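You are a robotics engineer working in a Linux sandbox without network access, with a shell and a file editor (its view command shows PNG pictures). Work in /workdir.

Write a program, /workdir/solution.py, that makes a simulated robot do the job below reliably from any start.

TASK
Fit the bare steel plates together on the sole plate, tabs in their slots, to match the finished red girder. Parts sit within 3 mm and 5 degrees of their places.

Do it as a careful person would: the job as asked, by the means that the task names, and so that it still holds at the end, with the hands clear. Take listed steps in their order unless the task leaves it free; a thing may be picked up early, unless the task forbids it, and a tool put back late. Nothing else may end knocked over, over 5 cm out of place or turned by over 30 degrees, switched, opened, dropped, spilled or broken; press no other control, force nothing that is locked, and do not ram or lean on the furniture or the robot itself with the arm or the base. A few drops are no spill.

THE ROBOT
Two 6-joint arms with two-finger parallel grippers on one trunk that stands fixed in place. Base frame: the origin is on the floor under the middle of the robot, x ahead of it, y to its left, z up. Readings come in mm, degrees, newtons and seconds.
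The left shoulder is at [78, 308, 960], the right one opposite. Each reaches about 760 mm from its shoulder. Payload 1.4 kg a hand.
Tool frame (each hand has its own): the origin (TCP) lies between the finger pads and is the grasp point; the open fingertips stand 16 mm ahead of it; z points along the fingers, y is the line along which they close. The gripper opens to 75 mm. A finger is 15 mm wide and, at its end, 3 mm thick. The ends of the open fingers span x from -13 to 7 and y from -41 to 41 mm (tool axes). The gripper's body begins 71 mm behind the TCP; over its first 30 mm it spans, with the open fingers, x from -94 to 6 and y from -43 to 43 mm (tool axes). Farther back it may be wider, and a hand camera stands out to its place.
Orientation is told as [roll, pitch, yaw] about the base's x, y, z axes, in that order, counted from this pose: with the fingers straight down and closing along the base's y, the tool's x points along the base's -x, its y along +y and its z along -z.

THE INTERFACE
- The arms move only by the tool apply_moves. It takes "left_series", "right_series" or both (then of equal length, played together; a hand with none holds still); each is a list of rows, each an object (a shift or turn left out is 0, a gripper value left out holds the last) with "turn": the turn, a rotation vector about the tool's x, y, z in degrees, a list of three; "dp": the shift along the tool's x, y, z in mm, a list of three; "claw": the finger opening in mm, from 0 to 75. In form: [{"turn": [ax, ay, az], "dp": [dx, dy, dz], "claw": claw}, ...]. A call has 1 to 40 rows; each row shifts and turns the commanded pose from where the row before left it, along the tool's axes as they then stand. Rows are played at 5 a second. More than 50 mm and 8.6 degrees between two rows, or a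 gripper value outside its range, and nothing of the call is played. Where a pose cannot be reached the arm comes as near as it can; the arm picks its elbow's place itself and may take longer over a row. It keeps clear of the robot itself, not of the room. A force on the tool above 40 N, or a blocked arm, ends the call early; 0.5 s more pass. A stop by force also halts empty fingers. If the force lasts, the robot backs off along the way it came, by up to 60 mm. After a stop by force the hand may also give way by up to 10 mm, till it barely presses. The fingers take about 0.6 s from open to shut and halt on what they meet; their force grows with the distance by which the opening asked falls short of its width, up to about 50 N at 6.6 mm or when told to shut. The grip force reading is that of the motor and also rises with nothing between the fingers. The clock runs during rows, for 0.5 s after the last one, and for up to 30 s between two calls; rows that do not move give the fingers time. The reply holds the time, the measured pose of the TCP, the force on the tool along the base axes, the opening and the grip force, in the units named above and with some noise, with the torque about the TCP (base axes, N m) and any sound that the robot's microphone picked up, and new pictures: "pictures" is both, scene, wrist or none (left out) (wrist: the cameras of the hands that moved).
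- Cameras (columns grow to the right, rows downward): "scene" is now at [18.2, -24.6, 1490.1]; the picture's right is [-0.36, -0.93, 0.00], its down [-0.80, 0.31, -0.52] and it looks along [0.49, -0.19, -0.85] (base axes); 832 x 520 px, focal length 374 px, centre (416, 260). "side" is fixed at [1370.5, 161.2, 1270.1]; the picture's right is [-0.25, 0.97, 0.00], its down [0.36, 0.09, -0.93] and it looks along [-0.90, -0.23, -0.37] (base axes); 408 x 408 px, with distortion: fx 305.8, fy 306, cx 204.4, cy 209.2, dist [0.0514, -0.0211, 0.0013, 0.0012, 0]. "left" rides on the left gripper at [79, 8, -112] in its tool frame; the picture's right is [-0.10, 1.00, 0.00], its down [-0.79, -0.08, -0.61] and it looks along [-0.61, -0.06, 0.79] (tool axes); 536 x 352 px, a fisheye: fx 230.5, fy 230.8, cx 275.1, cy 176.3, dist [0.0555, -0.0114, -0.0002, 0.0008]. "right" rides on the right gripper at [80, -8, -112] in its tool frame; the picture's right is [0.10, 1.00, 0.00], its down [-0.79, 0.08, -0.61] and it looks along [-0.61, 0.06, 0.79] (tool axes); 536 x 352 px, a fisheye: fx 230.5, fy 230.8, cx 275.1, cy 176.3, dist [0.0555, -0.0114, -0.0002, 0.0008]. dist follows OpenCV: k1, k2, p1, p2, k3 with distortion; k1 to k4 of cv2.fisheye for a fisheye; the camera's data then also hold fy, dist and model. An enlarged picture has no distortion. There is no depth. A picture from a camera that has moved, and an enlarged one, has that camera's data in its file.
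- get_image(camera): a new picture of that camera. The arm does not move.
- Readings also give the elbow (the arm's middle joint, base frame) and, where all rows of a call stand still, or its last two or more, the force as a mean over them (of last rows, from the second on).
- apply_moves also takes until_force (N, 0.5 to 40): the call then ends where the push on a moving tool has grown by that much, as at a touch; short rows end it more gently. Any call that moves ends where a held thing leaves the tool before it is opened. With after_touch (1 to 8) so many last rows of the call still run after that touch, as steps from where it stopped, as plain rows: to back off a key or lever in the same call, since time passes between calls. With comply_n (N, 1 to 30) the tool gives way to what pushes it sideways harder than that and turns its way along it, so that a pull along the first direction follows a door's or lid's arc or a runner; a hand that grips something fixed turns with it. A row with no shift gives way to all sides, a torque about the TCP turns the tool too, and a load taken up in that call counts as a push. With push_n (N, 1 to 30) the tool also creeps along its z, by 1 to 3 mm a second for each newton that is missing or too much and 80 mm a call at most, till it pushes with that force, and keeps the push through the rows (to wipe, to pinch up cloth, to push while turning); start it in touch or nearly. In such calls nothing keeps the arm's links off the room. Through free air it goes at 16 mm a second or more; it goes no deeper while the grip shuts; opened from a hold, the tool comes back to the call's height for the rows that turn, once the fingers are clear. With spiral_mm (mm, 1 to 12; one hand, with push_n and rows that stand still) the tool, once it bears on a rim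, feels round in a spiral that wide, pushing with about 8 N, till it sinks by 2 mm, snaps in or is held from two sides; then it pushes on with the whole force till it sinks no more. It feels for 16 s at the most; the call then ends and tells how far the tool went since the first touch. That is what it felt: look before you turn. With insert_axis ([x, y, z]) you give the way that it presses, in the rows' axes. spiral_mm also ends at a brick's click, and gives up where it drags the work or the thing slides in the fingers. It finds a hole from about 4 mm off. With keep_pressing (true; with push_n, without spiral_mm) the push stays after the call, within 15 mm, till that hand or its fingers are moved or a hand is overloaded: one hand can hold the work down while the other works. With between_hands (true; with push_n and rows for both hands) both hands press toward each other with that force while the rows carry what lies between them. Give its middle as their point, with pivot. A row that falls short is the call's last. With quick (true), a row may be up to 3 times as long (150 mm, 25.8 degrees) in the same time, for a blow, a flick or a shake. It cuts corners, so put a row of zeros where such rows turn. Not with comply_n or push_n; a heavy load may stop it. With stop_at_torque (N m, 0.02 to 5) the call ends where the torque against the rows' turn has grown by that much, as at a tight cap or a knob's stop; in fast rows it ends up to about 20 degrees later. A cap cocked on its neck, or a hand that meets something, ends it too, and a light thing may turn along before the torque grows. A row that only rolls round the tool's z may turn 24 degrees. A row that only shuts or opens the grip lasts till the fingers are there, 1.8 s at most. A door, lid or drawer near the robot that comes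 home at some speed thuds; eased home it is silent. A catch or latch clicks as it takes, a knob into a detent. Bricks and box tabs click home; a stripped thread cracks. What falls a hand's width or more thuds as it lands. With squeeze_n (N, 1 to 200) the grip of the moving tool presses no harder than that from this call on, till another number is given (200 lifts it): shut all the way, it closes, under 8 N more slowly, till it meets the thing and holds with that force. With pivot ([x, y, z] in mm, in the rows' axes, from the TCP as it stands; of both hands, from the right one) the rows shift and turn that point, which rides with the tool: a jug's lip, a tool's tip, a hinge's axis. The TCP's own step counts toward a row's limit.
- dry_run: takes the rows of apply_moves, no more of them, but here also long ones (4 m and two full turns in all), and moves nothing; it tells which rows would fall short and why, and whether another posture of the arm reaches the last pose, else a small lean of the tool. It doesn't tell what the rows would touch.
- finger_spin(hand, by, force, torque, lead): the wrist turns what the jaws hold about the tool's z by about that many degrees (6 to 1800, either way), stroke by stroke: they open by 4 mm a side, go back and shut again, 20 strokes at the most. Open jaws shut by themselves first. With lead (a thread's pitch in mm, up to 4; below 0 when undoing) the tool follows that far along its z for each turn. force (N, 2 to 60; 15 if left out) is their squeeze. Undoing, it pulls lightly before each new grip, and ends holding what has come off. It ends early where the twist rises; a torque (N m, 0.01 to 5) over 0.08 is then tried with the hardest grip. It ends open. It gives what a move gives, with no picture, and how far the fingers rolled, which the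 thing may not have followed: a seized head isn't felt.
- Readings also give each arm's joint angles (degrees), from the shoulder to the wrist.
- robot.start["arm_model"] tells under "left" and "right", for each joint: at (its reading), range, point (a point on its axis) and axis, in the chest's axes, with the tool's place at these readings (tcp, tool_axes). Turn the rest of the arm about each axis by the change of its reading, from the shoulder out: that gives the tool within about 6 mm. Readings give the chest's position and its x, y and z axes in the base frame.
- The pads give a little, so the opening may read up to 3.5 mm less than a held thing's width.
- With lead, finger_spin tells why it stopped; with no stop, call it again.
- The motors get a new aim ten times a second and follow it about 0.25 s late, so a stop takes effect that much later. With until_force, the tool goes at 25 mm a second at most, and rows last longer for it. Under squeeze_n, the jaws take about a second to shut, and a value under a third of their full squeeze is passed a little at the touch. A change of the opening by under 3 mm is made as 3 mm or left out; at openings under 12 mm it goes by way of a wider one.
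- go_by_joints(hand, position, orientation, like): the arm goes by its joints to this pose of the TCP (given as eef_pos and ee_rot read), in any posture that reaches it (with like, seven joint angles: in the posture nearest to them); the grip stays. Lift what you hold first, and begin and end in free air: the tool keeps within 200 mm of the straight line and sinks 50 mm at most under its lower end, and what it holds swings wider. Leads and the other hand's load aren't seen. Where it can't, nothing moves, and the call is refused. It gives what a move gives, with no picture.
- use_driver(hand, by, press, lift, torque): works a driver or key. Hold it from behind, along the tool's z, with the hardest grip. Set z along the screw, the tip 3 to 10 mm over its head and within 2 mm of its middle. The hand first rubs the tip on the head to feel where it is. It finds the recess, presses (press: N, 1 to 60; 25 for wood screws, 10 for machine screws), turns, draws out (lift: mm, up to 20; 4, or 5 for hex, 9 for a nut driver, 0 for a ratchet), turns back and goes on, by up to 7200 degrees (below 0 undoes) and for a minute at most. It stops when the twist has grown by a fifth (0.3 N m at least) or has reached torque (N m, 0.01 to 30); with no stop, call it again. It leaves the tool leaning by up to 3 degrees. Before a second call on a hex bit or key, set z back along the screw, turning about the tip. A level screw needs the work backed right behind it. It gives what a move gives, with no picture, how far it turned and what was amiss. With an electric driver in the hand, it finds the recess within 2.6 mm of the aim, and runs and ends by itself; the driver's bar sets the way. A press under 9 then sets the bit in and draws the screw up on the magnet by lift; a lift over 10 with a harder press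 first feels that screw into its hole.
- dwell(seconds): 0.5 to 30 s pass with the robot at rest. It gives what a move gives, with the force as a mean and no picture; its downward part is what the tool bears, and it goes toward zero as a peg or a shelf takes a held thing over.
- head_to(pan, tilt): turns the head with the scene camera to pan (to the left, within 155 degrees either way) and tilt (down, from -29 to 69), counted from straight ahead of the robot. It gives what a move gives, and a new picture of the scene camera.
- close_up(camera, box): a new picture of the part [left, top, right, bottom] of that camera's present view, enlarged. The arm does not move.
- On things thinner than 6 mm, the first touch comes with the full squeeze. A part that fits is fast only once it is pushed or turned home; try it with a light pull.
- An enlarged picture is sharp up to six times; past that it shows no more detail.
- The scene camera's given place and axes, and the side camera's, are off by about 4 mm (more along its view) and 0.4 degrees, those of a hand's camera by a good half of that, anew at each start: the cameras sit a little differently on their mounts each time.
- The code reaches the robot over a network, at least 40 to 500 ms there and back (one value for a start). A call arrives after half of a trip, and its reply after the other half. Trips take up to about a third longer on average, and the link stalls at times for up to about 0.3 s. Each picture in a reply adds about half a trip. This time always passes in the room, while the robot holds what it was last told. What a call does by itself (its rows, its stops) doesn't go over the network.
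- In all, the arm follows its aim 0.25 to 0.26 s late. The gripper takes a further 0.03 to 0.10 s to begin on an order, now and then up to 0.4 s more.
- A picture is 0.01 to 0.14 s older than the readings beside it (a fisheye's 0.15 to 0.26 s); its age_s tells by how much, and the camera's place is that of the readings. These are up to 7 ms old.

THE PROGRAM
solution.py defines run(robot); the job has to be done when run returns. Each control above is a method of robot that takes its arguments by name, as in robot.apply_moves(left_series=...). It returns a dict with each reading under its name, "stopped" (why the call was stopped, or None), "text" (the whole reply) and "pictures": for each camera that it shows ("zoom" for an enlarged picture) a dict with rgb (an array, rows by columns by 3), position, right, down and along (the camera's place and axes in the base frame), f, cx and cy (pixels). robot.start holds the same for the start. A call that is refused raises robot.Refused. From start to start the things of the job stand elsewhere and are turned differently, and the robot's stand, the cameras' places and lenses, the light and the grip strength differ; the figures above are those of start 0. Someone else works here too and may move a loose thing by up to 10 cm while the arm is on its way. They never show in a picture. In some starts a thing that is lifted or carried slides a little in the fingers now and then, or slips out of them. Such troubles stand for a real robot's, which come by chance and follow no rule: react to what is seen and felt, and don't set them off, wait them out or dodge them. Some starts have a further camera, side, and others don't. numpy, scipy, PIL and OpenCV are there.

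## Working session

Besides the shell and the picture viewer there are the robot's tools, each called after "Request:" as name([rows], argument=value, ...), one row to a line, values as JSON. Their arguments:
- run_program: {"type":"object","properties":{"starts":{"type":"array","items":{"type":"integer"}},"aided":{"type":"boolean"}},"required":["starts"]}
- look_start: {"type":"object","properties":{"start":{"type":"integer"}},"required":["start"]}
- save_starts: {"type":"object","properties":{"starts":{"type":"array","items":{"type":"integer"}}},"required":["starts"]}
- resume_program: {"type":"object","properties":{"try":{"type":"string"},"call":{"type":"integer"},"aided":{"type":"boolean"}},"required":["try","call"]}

Start 0 reads:
time_s: 0.0
left_eef_pos: [292.4, 416.6, 1001.9]
left_ee_rot: [0.6, -0.2, 0.2]
left_contact_force: [0.1, 0.5, -0.4]
left_moment: [0.03, 0.06, 0.0]
left_width: 75.1
left_gripper_force: 0.0
left_joint angles: [-22.6, 5.9, 0.0, 93.4, 80.3, 90.5, -22.4]
left_elbow: [102.9, 317.9, 1223.0]
right_eef_pos: [223.4, -506.3, 995.6]
right_ee_rot: [-0.7, 0.3, 0.0]
right_contact_force: [-0.4, 0.4, -0.1]
right_moment: [-0.01, 0.02, 0.03]
right_width: 75.1
right_gripper_force: 0.0
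right_joint angles: [-44.4, 4.3, 0.0, 96.7, 78.7, 90.7, -44.4]
right_elbow: [88.0, -328.0, 1223.1]
chest position: [0.1, -0.0, 960.0]
chest axes: [[1.0, 0.0, 0.0], [0.0, 1.0, 0.0], [0.0, 0.0, 1.0]]
head pan, tilt: [-21.0, 58.7]
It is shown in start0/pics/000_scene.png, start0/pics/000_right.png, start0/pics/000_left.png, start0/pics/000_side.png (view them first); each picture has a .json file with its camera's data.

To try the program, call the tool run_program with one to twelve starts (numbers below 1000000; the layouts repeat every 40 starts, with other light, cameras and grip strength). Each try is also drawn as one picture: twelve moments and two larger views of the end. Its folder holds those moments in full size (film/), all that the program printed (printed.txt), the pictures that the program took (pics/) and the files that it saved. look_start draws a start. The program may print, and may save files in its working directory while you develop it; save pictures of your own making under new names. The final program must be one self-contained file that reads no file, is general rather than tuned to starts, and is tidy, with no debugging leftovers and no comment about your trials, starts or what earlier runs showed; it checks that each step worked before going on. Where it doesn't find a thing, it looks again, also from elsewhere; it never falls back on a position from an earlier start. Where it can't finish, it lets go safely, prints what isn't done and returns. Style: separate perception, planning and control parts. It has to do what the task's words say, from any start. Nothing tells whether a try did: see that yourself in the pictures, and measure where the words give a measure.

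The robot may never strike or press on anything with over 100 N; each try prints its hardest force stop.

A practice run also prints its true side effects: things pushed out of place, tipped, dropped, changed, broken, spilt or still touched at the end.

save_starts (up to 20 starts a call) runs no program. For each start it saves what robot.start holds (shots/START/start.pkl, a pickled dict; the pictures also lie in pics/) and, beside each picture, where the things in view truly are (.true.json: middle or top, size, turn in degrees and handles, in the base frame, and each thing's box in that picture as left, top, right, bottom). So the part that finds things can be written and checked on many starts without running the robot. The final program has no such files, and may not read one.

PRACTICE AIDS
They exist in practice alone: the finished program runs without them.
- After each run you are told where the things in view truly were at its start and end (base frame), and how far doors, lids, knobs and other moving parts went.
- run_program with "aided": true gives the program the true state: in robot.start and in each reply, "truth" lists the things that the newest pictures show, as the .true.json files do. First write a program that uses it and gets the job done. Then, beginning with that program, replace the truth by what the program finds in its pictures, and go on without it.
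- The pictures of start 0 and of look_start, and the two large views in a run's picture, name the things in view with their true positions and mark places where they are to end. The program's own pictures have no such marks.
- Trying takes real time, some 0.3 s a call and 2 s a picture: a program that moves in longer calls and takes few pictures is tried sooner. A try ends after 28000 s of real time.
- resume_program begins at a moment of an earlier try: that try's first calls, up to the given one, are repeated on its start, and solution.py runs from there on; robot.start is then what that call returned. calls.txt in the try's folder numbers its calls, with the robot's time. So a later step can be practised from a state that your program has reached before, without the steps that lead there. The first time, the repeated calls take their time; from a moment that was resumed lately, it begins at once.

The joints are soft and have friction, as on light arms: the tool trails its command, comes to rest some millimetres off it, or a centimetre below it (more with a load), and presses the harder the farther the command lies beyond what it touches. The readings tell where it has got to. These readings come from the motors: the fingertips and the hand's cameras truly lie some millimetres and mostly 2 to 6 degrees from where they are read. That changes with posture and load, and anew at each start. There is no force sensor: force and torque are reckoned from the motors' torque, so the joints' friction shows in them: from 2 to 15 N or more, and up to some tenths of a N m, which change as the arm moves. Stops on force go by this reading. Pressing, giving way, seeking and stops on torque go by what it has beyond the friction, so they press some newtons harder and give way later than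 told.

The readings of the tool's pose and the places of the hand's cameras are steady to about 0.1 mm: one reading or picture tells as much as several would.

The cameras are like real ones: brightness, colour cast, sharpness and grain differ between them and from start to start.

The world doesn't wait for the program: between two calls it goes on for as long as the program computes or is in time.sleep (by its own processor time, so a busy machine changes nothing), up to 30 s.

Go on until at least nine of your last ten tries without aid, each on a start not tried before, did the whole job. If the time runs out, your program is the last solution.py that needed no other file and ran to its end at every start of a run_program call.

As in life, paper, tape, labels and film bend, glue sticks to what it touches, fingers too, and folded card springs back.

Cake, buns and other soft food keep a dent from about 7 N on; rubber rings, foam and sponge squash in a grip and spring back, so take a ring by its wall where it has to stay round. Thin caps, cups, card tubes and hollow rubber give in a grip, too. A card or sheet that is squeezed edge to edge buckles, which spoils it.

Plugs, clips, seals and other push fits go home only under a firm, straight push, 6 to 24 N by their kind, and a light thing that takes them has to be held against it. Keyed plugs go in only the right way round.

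```bash
cd /workdir; ls -laR . | head -50; cat start0/pics/*.json; nproc; free -g; python3 -c "import cv2, scipy, numpy; print(cv2.__version__, scipy.__version__, numpy.__version__)"; python3 --version
```

```text
.:
total 16
drwxr-xr-x  4 agent agent 4096 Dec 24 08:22 .
drwxr-xr-x 22 root  root  4096 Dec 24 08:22 ..
drwxr-xr-x  2 agent agent 4096 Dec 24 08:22 pics
drwxr-xr-x  3 agent agent 4096 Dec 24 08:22 start0

./pics:
total 8
drwxr-xr-x 2 agent agent 4096 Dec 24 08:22 .
drwxr-xr-x 4 agent agent 4096 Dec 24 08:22 ..

./start0:
total 12
drwxr-xr-x 3 agent agent 4096 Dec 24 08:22 .
drwxr-xr-x 4 agent agent 4096 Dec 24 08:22 ..
drwxr-xr-x 2 agent agent 4096 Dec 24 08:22 pics

./start0/pics:
total 1368
drwxr-xr-x 2 agent agent   4096 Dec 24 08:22 .
drwxr-xr-x 3 agent agent   4096 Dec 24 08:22 ..
-rw-r--r-- 1 agent agent    271 Jan  1  1970 000_left.json
-rw-r--r-- 1 agent agent 257667 Jan  1  1970 000_left.png
-rw-r--r-- 1 agent agent    275 Jan  1  1970 000_right.json
-rw-r--r-- 1 agent agent 303974 Jan  1  1970 000_right.png
-rw-r--r-- 1 agent agent    195 Jan  1  1970 000_scene.json
-rw-r--r-- 1 agent agent 594090 Jan  1  1970 000_scene.png
-rw-r--r-- 1 agent agent    275 Jan  1  1970 000_side.json
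-rw-r--r-- 1 agent agent 209336 Jan  1  1970 000_side.png
{"position": [212.9, 422.5, 1114.0], "right": [0.0958, 0.9953, 0.0111], "down": [0.7859, -0.0824, 0.6129], "along": [0.611, -0.05, -0.7901], "f": 230.5, "cx": 275.1, "cy": 176.3, "fy": 230.8, "dist": [0.0555, -0.0114, -0.0002, 0.0008], "model": "fisheye", "age_s": 0.227}{"position": [144.8, -512.6, 1108.5], "right": [-0.0961, 0.9953, -0.0121], "down": [0.7908, 0.0837, 0.6064], "along": [0.6046, 0.0487, -0.7951], "f": 230.5, "cx": 275.1, "cy": 176.3, "fy": 230.8, "dist": [0.0555, -0.0114, -0.0002, 0.0008], "model": "fisheye", "age_s": 0.188}{"position": [18.2, -24.6, 1490.1], "right": [-0.3583, -0.9336, 0.0], "down": [-0.7976, 0.3061, -0.5198], "along": [0.4853, -0.1863, -0.8543], "f": 373.7, "cx": 416.0, "cy": 260.0, "age_s": 0.12}{"position": [1370.5, 161.2, 1270.1], "right": [-0.2526, 0.9676, 0.0], "down": [0.3625, 0.0946, -0.9272], "along": [-0.8971, -0.2342, -0.3746], "f": 305.8, "cx": 204.4, "cy": 209.2, "fy": 306.0, "dist": [0.0514, -0.0211, 0.0013, 0.0012, 0], "model": "radial", "age_s": 0.139}2
               total        used        free      shared  buff/cache   available
Mem:               3           0           3           0           0           3
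Swap:              0           0           0
4.12.0 1.16.1 2.3.5
Python 3.13.15
```

View /workdir/start0/pics/000_scene.png

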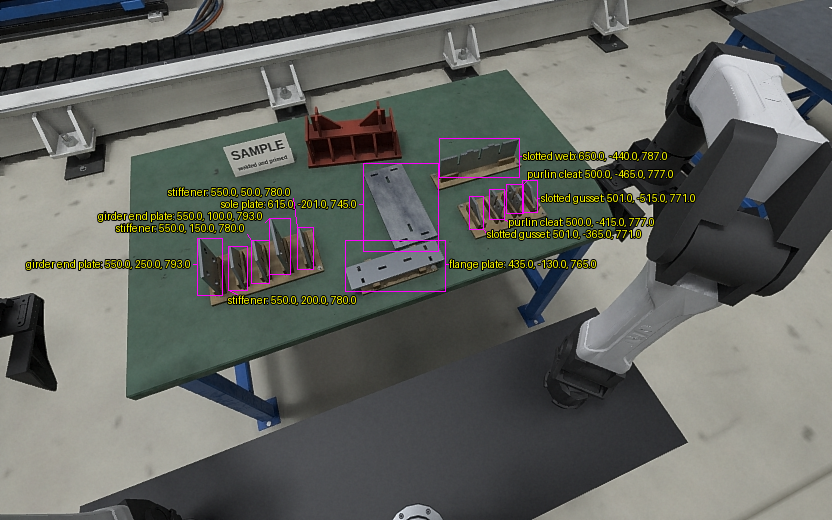

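View /workdir/start0/pics/000_right.png

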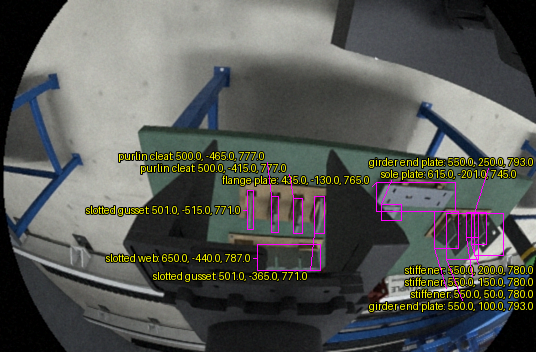

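View /workdir/start0/pics/000_left.png

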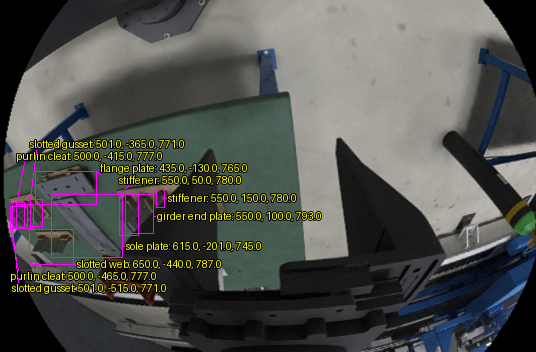

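View /workdir/start0/pics/000_side.png

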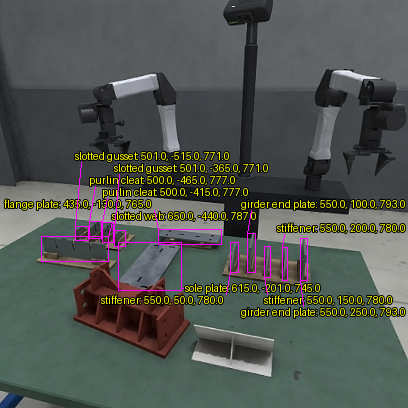

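Request:
save_starts(starts=[0,1,2,3,4,5,6,7,8,9,10,11,12,13,14,15,16,17,18,19])

```text
shots/0: start.pkl, pics/000_scene.true.json, pics/000_right.true.json, pics/000_left.true.json, pics/000_side.true.json
shots/1: start.pkl, pics/000_scene.true.json, pics/000_right.true.json, pics/000_left.true.json, pics/000_side.true.json
shots/2: start.pkl, pics/000_scene.true.json, pics/000_right.true.json, pics/000_left.true.json, pics/000_side.true.json
shots/3: start.pkl, pics/000_scene.true.json, pics/000_right.true.json, pics/000_left.true.json, pics/000_side.true.json
shots/4: start.pkl, pics/000_scene.true.json, pics/000_right.true.json, pics/000_left.true.json, pics/000_side.true.json
shots/5: start.pkl, pics/000_scene.true.json, pics/000_right.true.json, pics/000_left.true.json, pics/000_side.true.json
shots/6: start.pkl, pics/000_scene.true.json, pics/000_right.true.json, pics/000_left.true.json, pics/000_side.true.json
shots/7: start.pkl, pics/000_scene.true.json, pics/000_right.true.json, pics/000_left.true.json, pics/000_side.true.json
shots/8: start.pkl, pics/000_scene.true.json, pics/000_right.true.json, pics/000_left.true.json, pics/000_side.true.json
shots/9: start.pkl, pics/000_scene.true.json, pics/000_right.true.json, pics/000_left.true.json, pics/000_side.true.json
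shots/10: start.pkl, pics/000_scene.true.json, pics/000_right.true.json, pics/000_left.true.json, pics/000_side.true.json
shots/11: start.pkl, pics/000_scene.true.json, pics/000_right.true.json, pics/000_left.true.json, pics/000_side.true.json
shots/12: start.pkl, pics/000_scene.true.json, pics/000_right.true.json, pics/000_left.true.json, pics/000_side.true.json
shots/13: start.pkl, pics/000_scene.true.json, pics/000_right.true.json, pics/000_left.true.json, pics/000_side.true.json
shots/14: start.pkl, pics/000_scene.true.json, pics/000_right.true.json, pics/000_left.true.json, pics/000_side.true.json
shots/15: start.pkl, pics/000_scene.true.json, pics/000_right.true.json, pics/000_left.true.json, pics/000_side.true.json
shots/16: start.pkl, pics/000_scene.true.json, pics/000_right.true.json, pics/000_left.true.json, pics/000_side.true.json
shots/17: start.pkl, pics/000_scene.true.json, pics/000_right.true.json, pics/000_left.true.json, pics/000_side.true.json
shots/18: start.pkl, pics/000_scene.true.json, pics/000_right.true.json, pics/000_left.true.json, pics/000_side.true.json
shots/19: start.pkl, pics/000_scene.true.json, pics/000_right.true.json, pics/000_left.true.json, pics/000_side.true.json
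```

Request:
look_start(start=1)

```text
time_s: 0.0
left_eef_pos: [298.8, 261.7, 978.8]
left_ee_rot: [0.0, -0.8, 0.1]
left_contact_force: [-0.3, -1.1, 0.8]
left_moment: [-0.04, -0.05, 0.01]
left_width: 74.9
left_gripper_force: 0.0
left_joint angles: [7.8, 2.1, 0.0, 102.6, 74.5, 90.1, 7.9]
left_elbow: [88.9, 295.9, 1223.9]
right_eef_pos: [271.6, -31.9, 981.2]
right_ee_rot: [-0.2, -0.1, 0.1]
right_contact_force: [-0.2, -0.1, 0.0]
right_moment: [-0.05, 0.02, -0.01]
right_width: 74.9
right_gripper_force: 0.0
right_joint angles: [46.4, 22.0, 0.0, 78.0, 80.1, 90.2, 46.3]
right_elbow: [142.0, -214.0, 1205.1]
chest position: [-0.1, -0.0, 959.9]
chest axes: [[1.0, 0.0, 0.0], [0.0, 1.0, 0.0], [0.0, 0.0, 1.0]]
head pan, tilt: [5.5, 63.1]
pictures: runs/002_start1/pics/000_scene.png, runs/002_start1/pics/000_right.png, runs/002_start1/pics/000_left.png, runs/002_start1/pics/000_side.png
```

```bash
cd /workdir; ls shots/0 shots/0/pics; cat shots/0/pics/000_scene.true.json; echo; python3 -c "
import pickle
s=pickle.load(open('shots/0/start.pkl','rb'))
for k,v in s.items():
    if k=='pictures':
        for c,p in v.items(): print(c,{a:(b if a!='rgb' else b.shape) for a,b in p.items()})
    else: print(k,':',v)
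"
```

```text
shots/0:
pics
start.pkl

shots/0/pics:
000_left.json
000_left.png
000_left.true.json
000_right.json
000_right.png
000_right.true.json
000_scene.json
000_scene.png
000_scene.true.json
000_side.json
000_side.png
000_side.true.json
{"time_s": 0.0, "things": [{"name": "sole plate", "centre": [615.0, -201.0, 745.0], "size": [260.0, 110.0, 10.0], "yaw": -180.0, "tilt": 0, "foot_top_z": [740.0, 750.0], "box": [363, 163, 438, 251]}, {"name": "slotted web", "centre": [650.0, -440.0, 787.0], "size": [220.0, 6.0, 78.0], "yaw": -90.0, "tilt": 0, "foot_top_z": [748.0, 826.0], "box": [439, 138, 519, 177]}, {"name": "stiffener", "centre": [550.0, 200.0, 780.0], "size": [100.0, 6.0, 63.0], "yaw": 0.0, "tilt": 0, "foot_top_z": [748.0, 811.0], "box": [228, 246, 247, 290]}, {"name": "stiffener", "centre": [550.0, 150.0, 780.0], "size": [100.0, 6.0, 63.0], "yaw": 0.0, "tilt": 0, "foot_top_z": [748.0, 811.0], "box": [251, 240, 269, 283]}, {"name": "stiffener", "centre": [550.0, 50.0, 780.0], "size": [100.0, 6.0, 63.0], "yaw": 0.0, "tilt": 0, "foot_top_z": [748.0, 811.0], "box": [297, 227, 313, 269]}, {"name": "girder end plate", "centre": [550.0, 250.0, 793.0], "size": [100.0, 6.0, 91.0], "yaw": 0.0, "tilt": 0, "foot_top_z": [748.0, 839.0], "box": [197, 238, 222, 295]}, {"name": "girder end plate", "centre": [550.0, 100.0, 793.0], "size": [100.0, 6.0, 91.0], "yaw": 0.0, "tilt": 0, "foot_top_z": [748.0, 839.0], "box": [269, 218, 290, 274]}, {"name": "flange plate", "centre": [435.0, -130.0, 765.0], "size": [219.0, 58.0, 6.0], "yaw": -90.0, "tilt": 0, "foot_top_z": [762.0, 768.0], "box": [345, 240, 445, 291]}, {"name": "purlin cleat", "centre": [500.0, -415.0, 777.0], "size": [56.0, 6.0, 57.0], "yaw": 0.0, "tilt": 0, "foot_top_z": [748.0, 805.0], "box": [489, 189, 504, 219]}, {"name":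 "purlin cleat", "centre": [500.0, -465.0, 777.0], "size": [56.0, 6.0, 57.0], "yaw": 0.0, "tilt": 0, "foot_top_z": [748.0, 805.0], "box": [506, 184, 523, 213]}, {"name": "slotted gusset", "centre": [501.0, -365.0, 771.0], "size": [71.0, 6.0, 46.0], "yaw": 0.0, "tilt": 0, "foot_top_z": [748.0, 794.0], "box": [469, 196, 483, 229]}, {"name": "slotted gusset", "centre": [501.0, -515.0, 771.0], "size": [71.0, 6.0, 46.0], "yaw": 0.0, "tilt": 0, "foot_top_z": [748.0, 794.0], "box": [522, 180, 537, 212]}]}
stopped : None
text : time_s: 0.0
left_eef_pos: [292.4, 416.6, 1001.9]
left_ee_rot: [0.6, -0.2, 0.2]
left_contact_force: [0.1, 0.5, -0.4]
left_moment: [0.03, 0.06, 0.0]
left_width: 75.1
left_gripper_force: 0.0
left_joint angles: [-22.6, 5.9, 0.0, 93.4, 80.3, 90.5, -22.4]
left_elbow: [102.9, 317.9, 1223.0]
right_eef_pos: [223.4, -506.3, 995.6]
right_ee_rot: [-0.7, 0.3, 0.0]
right_contact_force: [-0.4, 0.4, -0.1]
right_moment: [-0.01, 0.02, 0.03]
right_width: 75.1
right_gripper_force: 0.0
right_joint angles: [-44.4, 4.3, 0.0, 96.7, 78.7, 90.7, -44.4]
right_elbow: [88.0, -328.0, 1223.1]
chest position: [0.1, -0.0, 960.0]
chest axes: [[1.0, 0.0, 0.0], [0.0, 1.0, 0.0], [0.0, 0.0, 1.0]]
head pan, tilt: [-21.0, 58.7]
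time_s : 0.0
left_eef_pos : [292.4, 416.6, 1001.9]
left_ee_rot : [0.6, -0.2, 0.2]
left_contact_force : [0.1, 0.5, -0.4]
left_moment : [0.03, 0.06, 0.0]
left_width : 75.1
left_gripper_force : 0.0
left_joint angles : [-22.6, 5.9, 0.0, 93.4, 80.3, 90.5, -22.4]
left_elbow : [102.9, 317.9, 1223.0]
right_eef_pos : [223.4, -506.3, 995.6]
right_ee_rot : [-0.7, 0.3, 0.0]
right_contact_force : [-0.4, 0.4, -0.1]
right_moment : [-0.01, 0.02, 0.03]
right_width : 75.1
right_gripper_force : 0.0
right_joint angles : [-44.4, 4.3, 0.0, 96.7, 78.7, 90.7, -44.4]
right_elbow : [88.0, -328.0, 1223.1]
chest position : [0.1, -0.0, 960.0]
chest axes : [[1.0, 0.0, 0.0], [0.0, 1.0, 0.0], [0.0, 0.0, 1.0]]
head pan, tilt : [-21.0, 58.7]
scene {'position': array([  18.2,  -24.6, 1490.1]), 'right': array([-0.3583, -0.9336,  0.    ]), 'down': array([-0.7976,  0.3061, -0.5198]), 'along': array([ 0.4853, -0.1863, -0.8543]), 'f': 373.7, 'cx': 416.0, 'cy': 260.0, 'age_s': 0.12, 'rgb': (520, 832, 3)}
right {'position': array([ 144.8, -512.6, 1108.5]), 'right': array([-0.0961,  0.9953, -0.0121]), 'down': array([0.7908, 0.0837, 0.6064]), 'along': array([ 0.6046,  0.0487, -0.7951]), 'f': 230.5, 'cx': 275.1, 'cy': 176.3, 'fy': 230.8, 'dist': array([ 0.0555, -0.0114, -0.0002,  0.0008]), 'model': 'fisheye', 'age_s': 0.188, 'rgb': (352, 536, 3)}
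left {'position': array([ 212.9,  422.5, 1114. ]), 'right': array([0.0958, 0.9953, 0.0111]), 'down': array([ 0.7859, -0.0824,  0.6129]), 'along': array([ 0.611 , -0.05  , -0.7901]), 'f': 230.5, 'cx': 275.1, 'cy': 176.3, 'fy': 230.8, 'dist': array([ 0.0555, -0.0114, -0.0002,  0.0008]), 'model': 'fisheye', 'age_s': 0.227, 'rgb': (352, 536, 3)}
side {'position': array([1370.5,  161.2, 1270.1]), 'right': array([-0.2526,  0.9676,  0.    ]), 'down': array([ 0.3625,  0.0946, -0.9272]), 'along': array([-0.8971, -0.2342, -0.3746]), 'f': 305.8, 'cx': 204.4, 'cy': 209.2, 'fy': 306.0, 'dist': array([ 0.0514, -0.0211,  0.0013,  0.0012,  0.    ]), 'model': 'radial', 'age_s': 0.139, 'rgb': (408, 408, 3)}
arm_model : {'left': {'at': [-22.61, 5.89, 0.0, 93.4, 80.32, 90.53, -22.41], 'range': [[-148.0, 173.0], [-88.0, 118.0], [0.0, 0.0], [2.0, 175.0], [-88.0, 88.0], [2.0, 178.0], [-118.0, 118.0]], 'point': [[60.0, 300.0, -40.9], [78.5, 307.7, 0.0], [78.5, 307.7, 0.0], [103.5, 318.1, 262.6], [335.6, 414.7, 282.3], [372.5, 430.1, 208.6], [336.2, 415.4, 173.0]], 'axis': [[0.0, 0.0, -1.0], [-0.3844, 0.9232, 0.0], [0.0, 0.0, 0.0], [-0.3844, 0.9232, 0.0], [-0.3844, 0.9232, 0.0], [0.9232, 0.3844, 0.0069], [-0.0028, -0.0112, 0.9999]], 'slides': [False, False, False, False, False, False, False], 'tcp': [292.5, 416.7, 41.9], 'tool_axes': [[-1.0, -0.0034, -0.0028], [-0.0034, 0.9999, 0.0112], [0.0028, 0.0112, -0.9999]]}, 'right': {'at': [-44.44, 4.25, 0.0, 96.72, 78.74, 90.72, -44.44], 'range': [[-148.0, 173.0], [-88.0, 118.0], [0.0, 0.0], [2.0, 175.0], [-88.0, 88.0], [2.0, 178.0], [-118.0, 118.0]], 'point': [[60.0, -300.0, -40.9], [74.3, -314.0, 0.0], [74.3, -314.0, 0.0], [88.3, -327.7, 263.3], [268.2, -504.1, 275.6], [296.6, -532.0, 201.8], [268.2, -504.8, 166.3]], 'axis': [[0.0, 0.0, 1.0], [0.7001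, 0.714, 0.0], [0.0, 0.0, 0.0], [0.7001, 0.714, 0.0], [0.7001, 0.714, 0.0], [-0.714, 0.7001, -0.0051], [-0.0052, -0.0125, -0.9999]], 'slides': [False, False, False, False, False, False, False], 'tcp': [223.6, -506.4, 35.5], 'tool_axes': [[-1.0, 0.0, 0.0052], [-0.0001, 0.9999, -0.0125], [-0.0052, -0.0125, -0.9999]]}}
```

View /workdir/runs/002_start1/pics/000_scene.png

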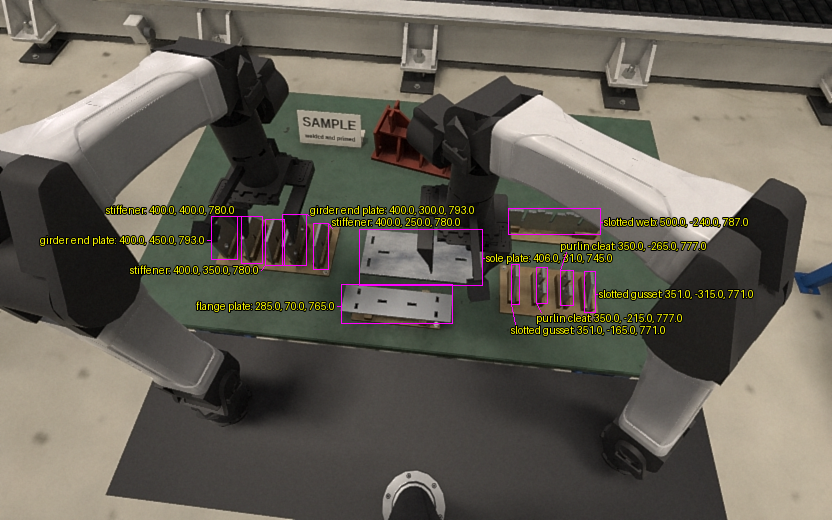

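Request:
save_starts(starts=[20,21,22,23,24,25,26,27,28,29,30,31,32,33,34,35,36,37,38,39])

```text
shots/20: start.pkl, pics/000_scene.true.json, pics/000_right.true.json, pics/000_left.true.json, pics/000_side.true.json
shots/21: start.pkl, pics/000_scene.true.json, pics/000_right.true.json, pics/000_left.true.json, pics/000_side.true.json
shots/22: start.pkl, pics/000_scene.true.json, pics/000_right.true.json, pics/000_left.true.json, pics/000_side.true.json
shots/23: start.pkl, pics/000_scene.true.json, pics/000_right.true.json, pics/000_left.true.json, pics/000_side.true.json
shots/24: start.pkl, pics/000_scene.true.json, pics/000_right.true.json, pics/000_left.true.json, pics/000_side.true.json
shots/25: start.pkl, pics/000_scene.true.json, pics/000_right.true.json, pics/000_left.true.json, pics/000_side.true.json
shots/26: start.pkl, pics/000_scene.true.json, pics/000_right.true.json, pics/000_left.true.json, pics/000_side.true.json
shots/27: start.pkl, pics/000_scene.true.json, pics/000_right.true.json, pics/000_left.true.json, pics/000_side.true.json
shots/28: start.pkl, pics/000_scene.true.json, pics/000_right.true.json, pics/000_left.true.json, pics/000_side.true.json
shots/29: start.pkl, pics/000_scene.true.json, pics/000_right.true.json, pics/000_left.true.json, pics/000_side.true.json
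shots/30: start.pkl, pics/000_scene.true.json, pics/000_right.true.json, pics/000_left.true.json, pics/000_side.true.json
shots/31: start.pkl, pics/000_scene.true.json, pics/000_right.true.json, pics/000_left.true.json, pics/000_side.true.json
shots/32: start.pkl, pics/000_scene.true.json, pics/000_right.true.json, pics/000_left.true.json, pics/000_side.true.json
shots/33: start.pkl, pics/000_scene.true.json, pics/000_right.true.json, pics/000_left.true.json, pics/000_side.true.json
shots/34: start.pkl, pics/000_scene.true.json, pics/000_right.true.json, pics/000_left.true.json, pics/000_side.true.json
shots/35: start.pkl, pics/000_scene.true.json, pics/000_right.true.json, pics/000_left.true.json, pics/000_side.true.json
shots/36: start.pkl, pics/000_scene.true.json, pics/000_right.true.json, pics/000_left.true.json, pics/000_side.true.json
shots/37: start.pkl, pics/000_scene.true.json, pics/000_right.true.json, pics/000_left.true.json, pics/000_side.true.json
shots/38: start.pkl, pics/000_scene.true.json, pics/000_right.true.json, pics/000_left.true.json, pics/000_side.true.json
shots/39: start.pkl, pics/000_scene.true.json, pics/000_right.true.json, pics/000_left.true.json, pics/000_side.true.json
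```

```bash
cd /workdir; cat > tab.py <<'E'
import json,glob,pickle
def truth(s):
    d={}
    for f in glob.glob(f'/workdir/shots/{s}/pics/*.true.json'):
        for t in json.load(open(f))['things']:
            d[(t['name'],tuple(t['centre']))]=t
    return list(d.values())
if __name__=='__main__':
  for s in range(40):
    T=truth(s)
    st=pickle.load(open(f'shots/{s}/start.pkl','rb'))
    ab={'sole plate':'SOLE','slotted web':'W','stiffener':'S','girder end plate':'E','flange plate':'F','purlin cleat':'C','slotted gusset':'G'}
    T.sort(key=lambda t:-t['centre'][1])
    o=[]
    for n in ['sole plate','slotted web','flange plate']:
        for t in T:
            if t['name']==n: o.append(f"{ab[n]}({t['centre'][0]:.0f},{t['centre'][1]:.0f},{t['centre'][2]:.0f}|{t['yaw']:.0f})")
    print(s,len(T),' '.join(o),' '.join(f"{ab.get(t['name'],t['name'])}{t['centre'][0]:.0f},{t['centre'][1]:.0f}"+(f"|{t['yaw']:.0f}" if t['yaw'] else '') for t in T if ab.get(t['name']) not in('SOLE','W','F')))
  print({(t['name'],tuple(t['size']),tuple(t['foot_top_z']),t['tilt']) for s in range(40) for t in truth(s)})
E
python3 tab.py
```

```text
0 12 SOLE(615,-201,745|-180) W(650,-440,787|-90) F(435,-130,765|-90) E550,250 S550,200 S550,150 E550,100 S550,50 G501,-365 C500,-415 C500,-465 G501,-515
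1 12 SOLE(406,31,745|90) W(500,-240,787|-90) F(285,70,765|-90) E400,450 S400,400 S400,350 E400,300 S400,250 G351,-165 C350,-215 C350,-265 G351,-315
2 12 SOLE(664,-91,745|95) W(650,-390,787|-90) F(435,-80,765|-90) E550,300 S550,250 S550,200 E550,150 S550,100 G500,-315 C500,-365 C500,-415 G500,-465
3 12 SOLE(642,-64,745|-118) W(650,-390,787|-90) F(439,-84,765|-86) E550,300 S550,250 S550,200 E550,150 S550,100 G500,-315 C500,-365 C500,-415 G500,-465
4 12 SOLE(583,-42,745|117) W(600,-340,787|-90) F(385,-30,765|-90) E500,350 S500,300 S500,250 E500,200 S500,150 G450,-265 C450,-315 C450,-365 G450,-415
5 12 SOLE(624,58,745|-73) W(650,-240,787|-90) F(435,70,765|-90) E550,450 S550,400 S550,350 E550,300 S550,250 G500,-165 C500,-215 C500,-265 G500,-315
6 12 SOLE(512,-101,745|-14) W(550,-340,787|-90) F(335,-30,765|-90) E450,350 S450,300 S450,250 E450,200 S450,150 G400,-265 C400,-315 C400,-365 G400,-415
7 12 SOLE(483,-47,745|90) W(550,-340,787|-90) F(342,-37,765|-87) E450,350 S450,300 S450,250 E450,200 S450,150 G400,-265 C400,-315 C400,-365 G400,-415
8 12 SOLE(594,123,745|-92) W(550,-240,787|-90) F(335,70,765|-90) E450,450 S450,400 S450,350 E450,300 S450,250 G400,-165 C400,-215 C400,-265 G400,-315
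9 12 SOLE(593,48,745|-77) W(650,-240,787|-90) F(435,70,765|-90) E550,450 S550,400 S550,350 E550,300 S550,250 G500,-165 C500,-215 C500,-265 G500,-315
10 12 SOLE(563,4,745|-109) W(600,-290,787|-90) F(380,17,765|-87) E500,400 S500,350 S500,300 E500,250 S500,200 G450,-215 C450,-265 C450,-315 G450,-365
11 12 SOLE(462,-134,745|-144) W(500,-390,787|-90) F(283,-81,765|-87) E400,300 S400,250 S400,200 E400,150 S400,100 G350,-315 C350,-365 C350,-415 G350,-465
12 12 SOLE(564,-148,745|-52) W(600,-440,787|-90) F(384,-136,765|-94) E500,250 S500,200 S500,150 E500,100 S500,50 G450,-365 C450,-415 C450,-465 G450,-515
13 12 SOLE(583,9,745|78) W(650,-290,787|-90) F(435,20,765|-90) E550,400 S550,350 S550,300 E550,250 S550,200 G500,-215 C500,-265 C500,-315 G500,-365
14 12 SOLE(517,-25,745|139) W(550,-290,787|-90) F(335,20,765|-90) E450,400 S450,350 S450,300 E450,250 S450,200 G400,-215 C400,-265 C400,-315 G400,-365
15 12 SOLE(623,-18,745|-136) W(650,-340,787|-90) F(440,-33,765|-93) E550,350 S550,300 S550,250 E550,200 S550,150 G500,-265 C500,-315 C500,-365 G500,-415
16 12 SOLE(611,-42,745|89) W(650,-340,787|-90) F(435,-27,765|-87) E550,350 S550,300 S550,250 E550,200 S550,150 G500,-265 C500,-315 C500,-365 G500,-415
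17 13 SOLE(477,-79,745|126) W(500,-390,787|-90) F(285,-80,765|-90) E400,300 S400,250 S400,200 E400,150 S400,100 finished girder700,-100|-102 G350,-315 C350,-365 C350,-415 G350,-465
18 12 SOLE(605,-167,745|102) W(650,-440,787|-90) F(435,-130,765|-90) E550,250 S550,200 S550,150 E550,100 S550,50 G500,-365 C500,-415 C500,-465 G500,-515
19 12 SOLE(602,4,745|-78) W(650,-290,787|-90) F(430,27,765|-90) E550,400 S550,350 S550,300 E550,250 S550,200 G501,-215 C500,-265 C500,-315 G501,-365
20 12 SOLE(596,-11,745|114) W(650,-290,787|-90) F(435,20,765|-90) E550,400 S550,350 S550,300 E550,250 S550,200 G500,-215 C500,-265 C500,-315 G500,-365
21 12 SOLE(648,-79,745|102) W(650,-390,787|-90) F(435,-80,765|-90) E550,300 S550,250 S550,200 E550,150 S550,100 G500,-315 C500,-365 C500,-415 G500,-465
22 12 SOLE(498,3,745|-65) W(550,-290,787|-90) F(345,23,765|-90) E450,400 S450,350 S450,300 E450,250 S450,200 G400,-215 C400,-265 C400,-315 G400,-365
23 12 SOLE(568,-207,745|173) W(600,-440,787|-90) F(385,-130,765|-90) E500,250 S500,200 S500,150 E500,100 S500,50 G450,-365 C450,-415 C450,-465 G450,-515
24 13 SOLE(465,-129,745|-94) W(500,-440,787|-90) F(285,-130,765|-90) E400,250 S400,200 S400,150 E400,100 S400,50 finished girder700,-150|-102 G350,-365 C350,-415 C350,-465 G350,-515
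25 13 SOLE(531,146,745|-94) W(500,-340,787|-90) F(290,-34,765|-92) E400,350 S400,300 S400,250 E400,200 S400,150 finished girder700,-50|-102 G351,-265 C350,-315 C350,-365 G351,-415
26 12 SOLE(500,-50,745|-93) W(600,-340,787|-90) F(385,-30,765|-90) E500,350 S500,300 S500,250 E500,200 S500,150 G450,-265 C450,-315 C450,-365 G450,-415
27 12 SOLE(576,36,745|-104) W(600,-290,787|-90) F(387,24,765|-95) E500,400 S500,350 S500,300 E500,250 S500,200 G451,-215 C450,-265 C450,-315 G451,-365
28 12 SOLE(582,-108,745|-116) W(600,-390,787|-90) F(386,-75,765|-96) E500,300 S500,250 S500,200 E500,150 S500,100 G450,-315 C450,-365 C450,-415 G450,-465
29 12 SOLE(530,-90,745|-66) W(550,-390,787|-90) F(336,-80,765|-88) E450,300 S450,250 S450,200 E450,150 S450,100 G400,-315 C400,-365 C400,-415 G400,-465
30 12 SOLE(628,-42,745|108) W(650,-340,787|-90) F(439,-34,765|-90) E550,350 S550,300 S550,250 E550,200 S550,150 G500,-265 C500,-315 C500,-365 G500,-415
31 14 SOLE(489,8,745|61) W(500,-290,787|-90) F(285,20,765|-90) E400,400 S400,350 S400,300 E400,250 sample sign739,250|-90 S400,200 finished girder700,0|-102 G350,-215 C350,-265 C350,-315 G350,-365
32 12 SOLE(610,-98,745|-101) W(650,-390,787|-90) F(440,-75,765|-89) E550,300 S550,250 S550,200 E550,150 S550,100 G500,-315 C500,-365 C500,-415 G500,-465
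33 12 SOLE(555,0,745|108) W(600,-290,787|-90) F(385,20,765|-90) E500,400 S500,350 S500,300 E500,250 S500,200 G450,-215 C450,-265 C450,-315 G450,-365
34 12 SOLE(540,-121,745|108) W(600,-390,787|-90) F(385,-80,765|-90) E500,300 S500,250 S500,200 E500,150 S500,100 G450,-315 C450,-365 C450,-415 G450,-465
35 13 SOLE(519,-89,745|-89) W(500,-390,787|-90) F(285,-80,765|-90) E400,300 S400,250 S400,200 E400,150 S400,100 finished girder700,-100|-102 G350,-315 C350,-365 C350,-415 G350,-465
36 12 SOLE(434,-100,745|-77) W(500,-390,787|-90) F(285,-80,765|-90) E400,300 S400,250 S400,200 E400,150 S400,100 G350,-315 C350,-365 C350,-415 G350,-465
37 12 SOLE(614,-8,745|-153) W(650,-340,787|-90) F(435,-30,765|-90) E550,350 S550,300 S550,250 E550,200 S550,150 G500,-265 C500,-315 C500,-365 G500,-415
38 12 SOLE(596,-119,745|105) W(650,-390,787|-90) F(435,-80,765|-90) E550,300 S550,250 S550,200 E550,150 S550,100 G500,-315 C500,-365 C500,-415 G500,-465
39 12 SOLE(411,30,745|-72) W(500,-290,787|-90) F(293,19,765|-91) E400,400 S400,350 S400,300 E400,250 S400,200 G350,-215 C350,-265 C350,-315 G350,-365
{('slotted gusset', (71.0, 6.0, 46.0), (748.0, 794.0), 0), ('sample sign', (160.0, 62.0, 73.0), (740.0, 813.0), 0), ('flange plate', (219.0, 58.0, 6.0), (762.0, 768.0), 0), ('finished girder', (260.0, 110.0, 132.0), (740.0, 872.0), 0), ('sole plate', (260.0, 110.0, 10.0), (740.0, 750.0), 0), ('slotted web', (220.0, 6.0, 78.0), (748.0, 826.0), 0), ('stiffener', (100.0, 6.0, 63.0), (748.0, 811.0), 0), ('purlin cleat', (56.0, 6.0, 57.0), (748.0, 805.0), 0), ('girder end plate', (100.0, 6.0, 91.0), (748.0, 839.0), 0)}
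```

```bash
cd /workdir; cat > solution.py <<'E'
import numpy as np, pickle
def proj(p,X):
    d=np.array(X,float)-p['position']
    return p['cx']+p['f']*d@p['right']/(d@p['along']), p['cy']+p['f']*d@p['down']/(d@p['along'])
def run(robot):
    st=robot.start
    print(st['truth'])
    T=st['truth']
    T=T['things'] if isinstance(T,dict) and 'things' in T else T
    print(dir(robot))
    pts=[(615,-201,745,200),(650,-440,787,150),(550,200,780,120),(550,80,780,120),(435,-130,765,150),(500,-440,777,130),(850,-150,800,170)]
    for cam in ['scene','side']:
        p=st['pictures'][cam]
        H,W=p['rgb'].shape[:2]
        for x,y,z,r in pts:
            u,v=proj(p,(x,y,z))
            d=(np.array([x,y,z])-p['position'])@p['along']
            h=max(r*p['f']/d,W/12)
            box=[int(u-h),int(v-h*H/W),int(u+h),int(v+h*H/W)]
            r=robot.close_up(camera=cam,box=box)
            z=r['pictures']['zoom']
            print(cam,box,{a:(b if a!='rgb' else b.shape) for a,b in z.items()})
    print(r['text'])
E
```

```text
(no output)
```

Request:
run_program(starts=[0], aided=true)

```text
start 0: the program ran to its end; ended at 6 s after 14 calls; force stops 0; side effects: none; picture: runs/004_start0/film.png
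truly, at the start (base frame, mm): sole plate middle [615.0, -201.0, 745.0], turned -180.0 degrees; slotted web middle [650.0, -440.0, 787.0], turned -90.0 degrees; stiffener middle [550.0, 200.0, 780.0], turned 0.0 degrees; stiffener middle [550.0, 150.0, 780.0], turned 0.0 degrees; stiffener middle [550.0, 50.0, 780.0], turned 0.0 degrees; girder end plate middle [550.0, 250.0, 793.0], turned 0.0 degrees; girder end plate middle [550.0, 100.0, 793.0], turned 0.0 degrees; flange plate middle [435.0, -130.0, 765.0], turned -90.0 degrees; purlin cleat middle [500.0, -415.0, 777.0], turned 0.0 degrees; purlin cleat middle [500.0, -465.0, 777.0], turned 0.0 degrees; slotted gusset middle [501.0, -365.0, 771.0], turned 0.0 degrees; slotted gusset middle [501.0, -515.0, 771.0], turned 0.0 degrees
truly, at the end (base frame, mm): sole plate middle [615.0, -201.0, 745.0], turned -180.0 degrees; slotted web middle [650.0, -440.0, 787.0], turned -90.0 degrees; stiffener middle [550.0, 200.0, 780.0], turned 0.0 degrees; stiffener middle [550.0, 150.0, 780.0], turned 0.0 degrees; stiffener middle [550.0, 50.0, 780.0], turned 0.0 degrees; girder end plate middle [550.0, 250.0, 793.0], turned 0.0 degrees; girder end plate middle [550.0, 100.0, 793.0], turned 0.0 degrees; flange plate middle [435.0, -130.0, 765.0], turned -90.0 degrees; purlin cleat middle [500.0, -415.0, 777.0], turned 0.0 degrees; purlin cleat middle [500.0, -465.0, 777.0], turned 0.0 degrees; slotted gusset middle [501.0, -365.0, 771.0], turned 0.0 degrees; slotted gusset middle [501.0, -515.0, 771.0], turned 0.0 degrees
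y([-0.3583, -0.9336,  0.    ]), 'down': array([-0.7976,  0.3061, -0.5198]), 'along': array([ 0.4853, -0.1863, -0.8543]), 'f': 2233.8, 'cx': -104.0, 'cy': 603.7, 'age_s': 0.14, 'rgb': (520, 832, 3)}
scene [280, 90, 418, 177] {'position': array([  18.2,  -24.6, 1490.1]), 'right': array([-0.3583, -0.9336,  0.    ]), 'down': array([-0.7976,  0.3061, -0.5198]), 'along': array([ 0.4853, -0.1863, -0.8543]), 'f': 2233.8, 'cx': 816.5, 'cy': 1016.1, 'age_s': 0.126, 'rgb': (520, 832, 3)}
side [89, 202, 217, 329] {'position': array([1370.5,  161.2, 1270.1]), 'right': array([-0.2526,  0.9676,  0.    ]), 'down': array([ 0.3625,  0.0946, -0.9272]), 'along': array([-0.8971, -0.2342, -0.3746]), 'f': 979.8, 'cx': 367.6, 'cy': 25.3, 'age_s': 0.119, 'rgb': (408, 408, 3)}
side [30, 202, 125, 297] {'position': array([1370.5,  161.2, 1270.1]), 'right': array([-0.2526,  0.9676,  0.    ]), 'down': array([ 0.3625,  0.0946, -0.9272]), 'along': array([-0.8971, -0.2342, -0.3746]), 'f': 1323.1, 'cx': 747.4, 'cy': 31.3, 'age_s': 0.118, 'rgb': (408, 408, 3)}
side [246, 222, 326, 303] {'position': array([1370.5,  161.2, 1270.1]), 'right': array([-0.2526,  0.9676,  0.    ]), 'down': array([ 0.3625,  0.0946, -0.9272]), 'along': array([-0.8971, -0.2342, -0.3746]), 'f': 1551.2, 'cx': -206.3, 'cy': -64.2, 'age_s': 0.117, 'rgb': (408, 408, 3)}
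side [207, 218, 285, 296] {'position': array([1370.5,  161.2, 1270.1]), 'right': array([-0.2526,  0.9676,  0.    ]), 'down': array([ 0.3625,  0.0946, -0.9272]), 'along': array([-0.8971, -0.2342, -0.3746]), 'f': 1605.9, 'cx': -13.6, 'cy': -45.6, 'age_s': 0.126, 'rgb': (408, 408, 3)}
side [149, 195, 233, 279] {'position': array([1370.5,  161.2, 1270.1]), 'right': array([-0.2526,  0.9676,  0.    ]), 'down': array([ 0.3625,  0.0946, -0.9272]), 'along': array([-0.8971, -0.2342, -0.3746]), 'f': 1485.7, 'cx': 268.9, 'cy': 69.6, 'age_s': 0.125, 'rgb': (408, 408, 3)}
side [68, 196, 140, 268] {'position': array([1370.5,  161.2, 1270.1]), 'right': array([-0.2526,  0.9676,  0.    ]), 'down': array([ 0.3625,  0.0946, -0.9272]), 'along': array([-0.8971, -0.2342, -0.3746]), 'f': 1739.4, 'cx': 771.2, 'cy': 75.0, 'age_s': 0.123, 'rgb': (408, 408, 3)}
side [59, 229, 204, 374] {'position': array([1370.5,  161.2, 1270.1]), 'right': array([-0.2526,  0.9676,  0.    ]), 'down': array([ 0.3625,  0.0946, -0.9272]), 'along': array([-0.8971, -0.2342, -0.3746]), 'f': 868.3, 'cx': 409.0, 'cy': -54.1, 'age_s': 0.122, 'rgb': (408, 408, 3)}
2.84 times; it has an f, cx and cy of its own
```

```bash
cd /workdir; ls runs/004_start0 runs/004_start0/*/; head -c 5000 runs/004_start0/printed.txt; cat runs/004_start0/calls.txt
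```

```text
runs/004_start0:
calls.txt
film
film.png
pics
printed.txt
solution.py

runs/004_start0/film/:
00_0s.png
01_0s.png
02_0s.png
03_5s.png
04_5s.png
05_5s.png
06_5s.png
07_5s.png
08_5s.png
09_6s.png
10_6s.png
11_6s.png

runs/004_start0/pics/:
000_left.json
000_left.png
000_right.json
000_right.png
000_scene.json
000_scene.png
000_side.json
000_side.png
001_zoom.json
001_zoom.png
002_zoom.json
002_zoom.png
003_zoom.json
003_zoom.png
004_zoom.json
004_zoom.png
005_zoom.json
005_zoom.png
006_zoom.json
006_zoom.png
007_zoom.json
007_zoom.png
008_zoom.json
008_zoom.png
009_zoom.json
009_zoom.png
010_zoom.json
010_zoom.png
011_zoom.json
011_zoom.png
012_zoom.json
012_zoom.png
013_zoom.json
013_zoom.png
015_zoom.json
015_zoom.png
[{'name': 'sole plate', 'centre': [615.0, -201.0, 745.0], 'size': [260.0, 110.0, 10.0], 'yaw': -180.0, 'tilt': 0, 'foot_top_z': [740.0, 750.0]}, {'name': 'slotted web', 'centre': [650.0, -440.0, 787.0], 'size': [220.0, 6.0, 78.0], 'yaw': -90.0, 'tilt': 0, 'foot_top_z': [748.0, 826.0]}, {'name': 'stiffener', 'centre': [550.0, 200.0, 780.0], 'size': [100.0, 6.0, 63.0], 'yaw': 0.0, 'tilt': 0, 'foot_top_z': [748.0, 811.0]}, {'name': 'stiffener', 'centre': [550.0, 150.0, 780.0], 'size': [100.0, 6.0, 63.0], 'yaw': 0.0, 'tilt': 0, 'foot_top_z': [748.0, 811.0]}, {'name': 'stiffener', 'centre': [550.0, 50.0, 780.0], 'size': [100.0, 6.0, 63.0], 'yaw': 0.0, 'tilt': 0, 'foot_top_z': [748.0, 811.0]}, {'name': 'girder end plate', 'centre': [550.0, 250.0, 793.0], 'size': [100.0, 6.0, 91.0], 'yaw': 0.0, 'tilt': 0, 'foot_top_z': [748.0, 839.0]}, {'name': 'girder end plate', 'centre': [550.0, 100.0, 793.0], 'size': [100.0, 6.0, 91.0], 'yaw': 0.0, 'tilt': 0, 'foot_top_z': [748.0, 839.0]}, {'name': 'flange plate', 'centre': [435.0, -130.0, 765.0], 'size': [219.0,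 58.0, 6.0], 'yaw': -90.0, 'tilt': 0, 'foot_top_z': [762.0, 768.0]}, {'name': 'purlin cleat', 'centre': [500.0, -415.0, 777.0], 'size': [56.0, 6.0, 57.0], 'yaw': 0.0, 'tilt': 0, 'foot_top_z': [748.0, 805.0]}, {'name': 'purlin cleat', 'centre': [500.0, -465.0, 777.0], 'size': [56.0, 6.0, 57.0], 'yaw': 0.0, 'tilt': 0, 'foot_top_z': [748.0, 805.0]}, {'name': 'slotted gusset', 'centre': [501.0, -365.0, 771.0], 'size': [71.0, 6.0, 46.0], 'yaw': 0.0, 'tilt': 0, 'foot_top_z': [748.0, 794.0]}, {'name': 'slotted gusset', 'centre': [501.0, -515.0, 771.0], 'size': [71.0, 6.0, 46.0], 'yaw': 0.0, 'tilt': 0, 'foot_top_z': [748.0, 794.0]}]
['Refused', '__class__', '__delattr__', '__dict__', '__dir__', '__doc__', '__eq__', '__firstlineno__', '__format__', '__ge__', '__getattr__', '__getattribute__', '__getstate__', '__gt__', '__hash__', '__init__', '__init_subclass__', '__le__', '__lt__', '__module__', '__ne__', '__new__', '__reduce__', '__reduce_ex__', '__repr__', '__setattr__', '__sizeof__', '__static_attributes__', '__str__', '__subclasshook__', '__weakref__', '_answer', '_n', 'start']
scene [318, 155, 474, 253] {'position': array([  18.2,  -24.6, 1490.1]), 'right': array([-0.3583, -0.9336,  0.    ]), 'down': array([-0.7976,  0.3061, -0.5198]), 'along': array([ 0.4853, -0.1863, -0.8543]), 'f': 1983.1, 'cx': 522.1, 'cy': 557.1, 'age_s': 0.11, 'rgb': (520, 832, 3)}
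scene [407, 115, 546, 202] {'position': array([  18.2,  -24.6, 1490.1]), 'right': array([-0.3583, -0.9336,  0.    ]), 'down': array([-0.7976,  0.3061, -0.5198]), 'along': array([ 0.4853, -0.1863, -0.8543]), 'f': 2233.8, 'cx': 54.4, 'cy': 866.7, 'age_s': 0.119, 'rgb': (520, 832, 3)}
scene [164, 222, 303, 309] {'position': array([  18.2,  -24.6, 1490.1]), 'right': array([-0.3583, -0.9336,  0.    ]), 'down': array([-0.7976,  0.3061, -0.5198]), 'along': array([ 0.4853, -0.1863, -0.8543]), 'f': 2233.8, 'cx': 1506.8, 'cy': 227.1, 'age_s': 0.137, 'rgb': (520, 832, 3)}
scene [219, 206, 357, 293] {'position': array([  18.2,  -24.6, 1490.1]), 'right': array([-0.3583, -0.9336,  0.    ]), 'down': array([-0.7976,  0.3061, -0.5198]), 'along': array([ 0.4853, -0.1863, -0.8543]), 'f': 2233.8, 'cx': 1181.1, 'cy': 322.8, 'age_s': 0.113, 'rgb': (520, 832, 3)}
scene [324, 222, 462, 308] {'position': array([  18.2,  -24.6, 1490.1]), 'right': array([-0.3583, -0.9336,  0.    ]), 'down': array([-0.7976,  0.3061, -0.5198]), 'along': array([ 0.4853, -0.1863, -0.8543]), 'f': 2253.2, 'cx': 554.7, 'cy': 229.9, 'age_s': 0.132, 'rgb': (520, 832, 3)}
scene [434, 159, 572, 246] {'position': array([  18.2,  -24.6, 1490.1]), 'right': array([-0.3583, -0.9336,  0.    ]), 'down': array([-0.7976,  0.3061, -0.5198]), 'along': array([ 0.4853, -0.1863, -0.8543]), 'f': 2233.8, 'cx': -104.0, 'cy': 603.7, 'age_s': 0.14, 'rgb': (520, 832, 3)}
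scene [280, 90, 418, 177] {'position': array([  18.2,  -24.6, 1490.1]), 'right': array([-0.3583, -0.9336,  0.    ]), 'down': array([-0.7976,  0.3061, -0.5198]), 'along': array([ 0.4853, -0.1863, -0.8543]), 'f': 2233.8, 'cx': 816.5, 'cy': 1016.1, 'age_s': 0.126, 'rgb': (520, 832, 3)}
side [89, 202, 217, 329] {'position': array([1370.5,  161.2, 1270.1]), 'right': array([-0.2526,  0.9676,  0.    ]), 'down': array([ 0.3625,  0.0946, -0.9272]), 'along': array([-0.8971, -0.2342, -0.3746]), 'f': 979.8, 'cx': 367.6, 'cy': 25.3, 'age_s': 0.119, 'rgb': (408, 408, 3)}
side [30, 202, 125, 297] {'position': array([1370.5,  161.2, 1270.1]), 'right': array([-0.2526,  0.9676,  0.    ]), 'down': array([ 0.3625,  0.0946, -0.9272]), 'along': array([-0.8971, -0.2342, -0.3746]), 'f': 1323.1, 'cx': 747.4, 'cy': 31.3, 'age_s': 0.118, 'rgb': (408, 408, 3)}
side [246, 222, 326, 303] {'position': array([1370.5,  161.2, 1270.1]), 'right': array([-0.2526,  0.9676,  0.    ]), 'down': array([ 0.3625,  0.0946, -0.9272]), 'along': array([-0.8971, -0.2342, -0.3746]), 'f': 1551.2, 'cx': -206.3, 'cy': -64.2, 'age_s': 0.117, 'rgb': (408, 408, 3)}
side [207, 218, 281 0.2 s close_up
2 0.6 s close_up
3 1.0 s close_up
4 1.4 s close_up
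5 1.9 s close_up
6 2.3 s close_up
7 2.7 s close_up
8 3.1 s close_up
9 3.5 s close_up
10 3.9 s close_up
11 4.3 s close_up
12 4.7 s close_up
13 5.1 s close_up
14 5.5 s close_up
```

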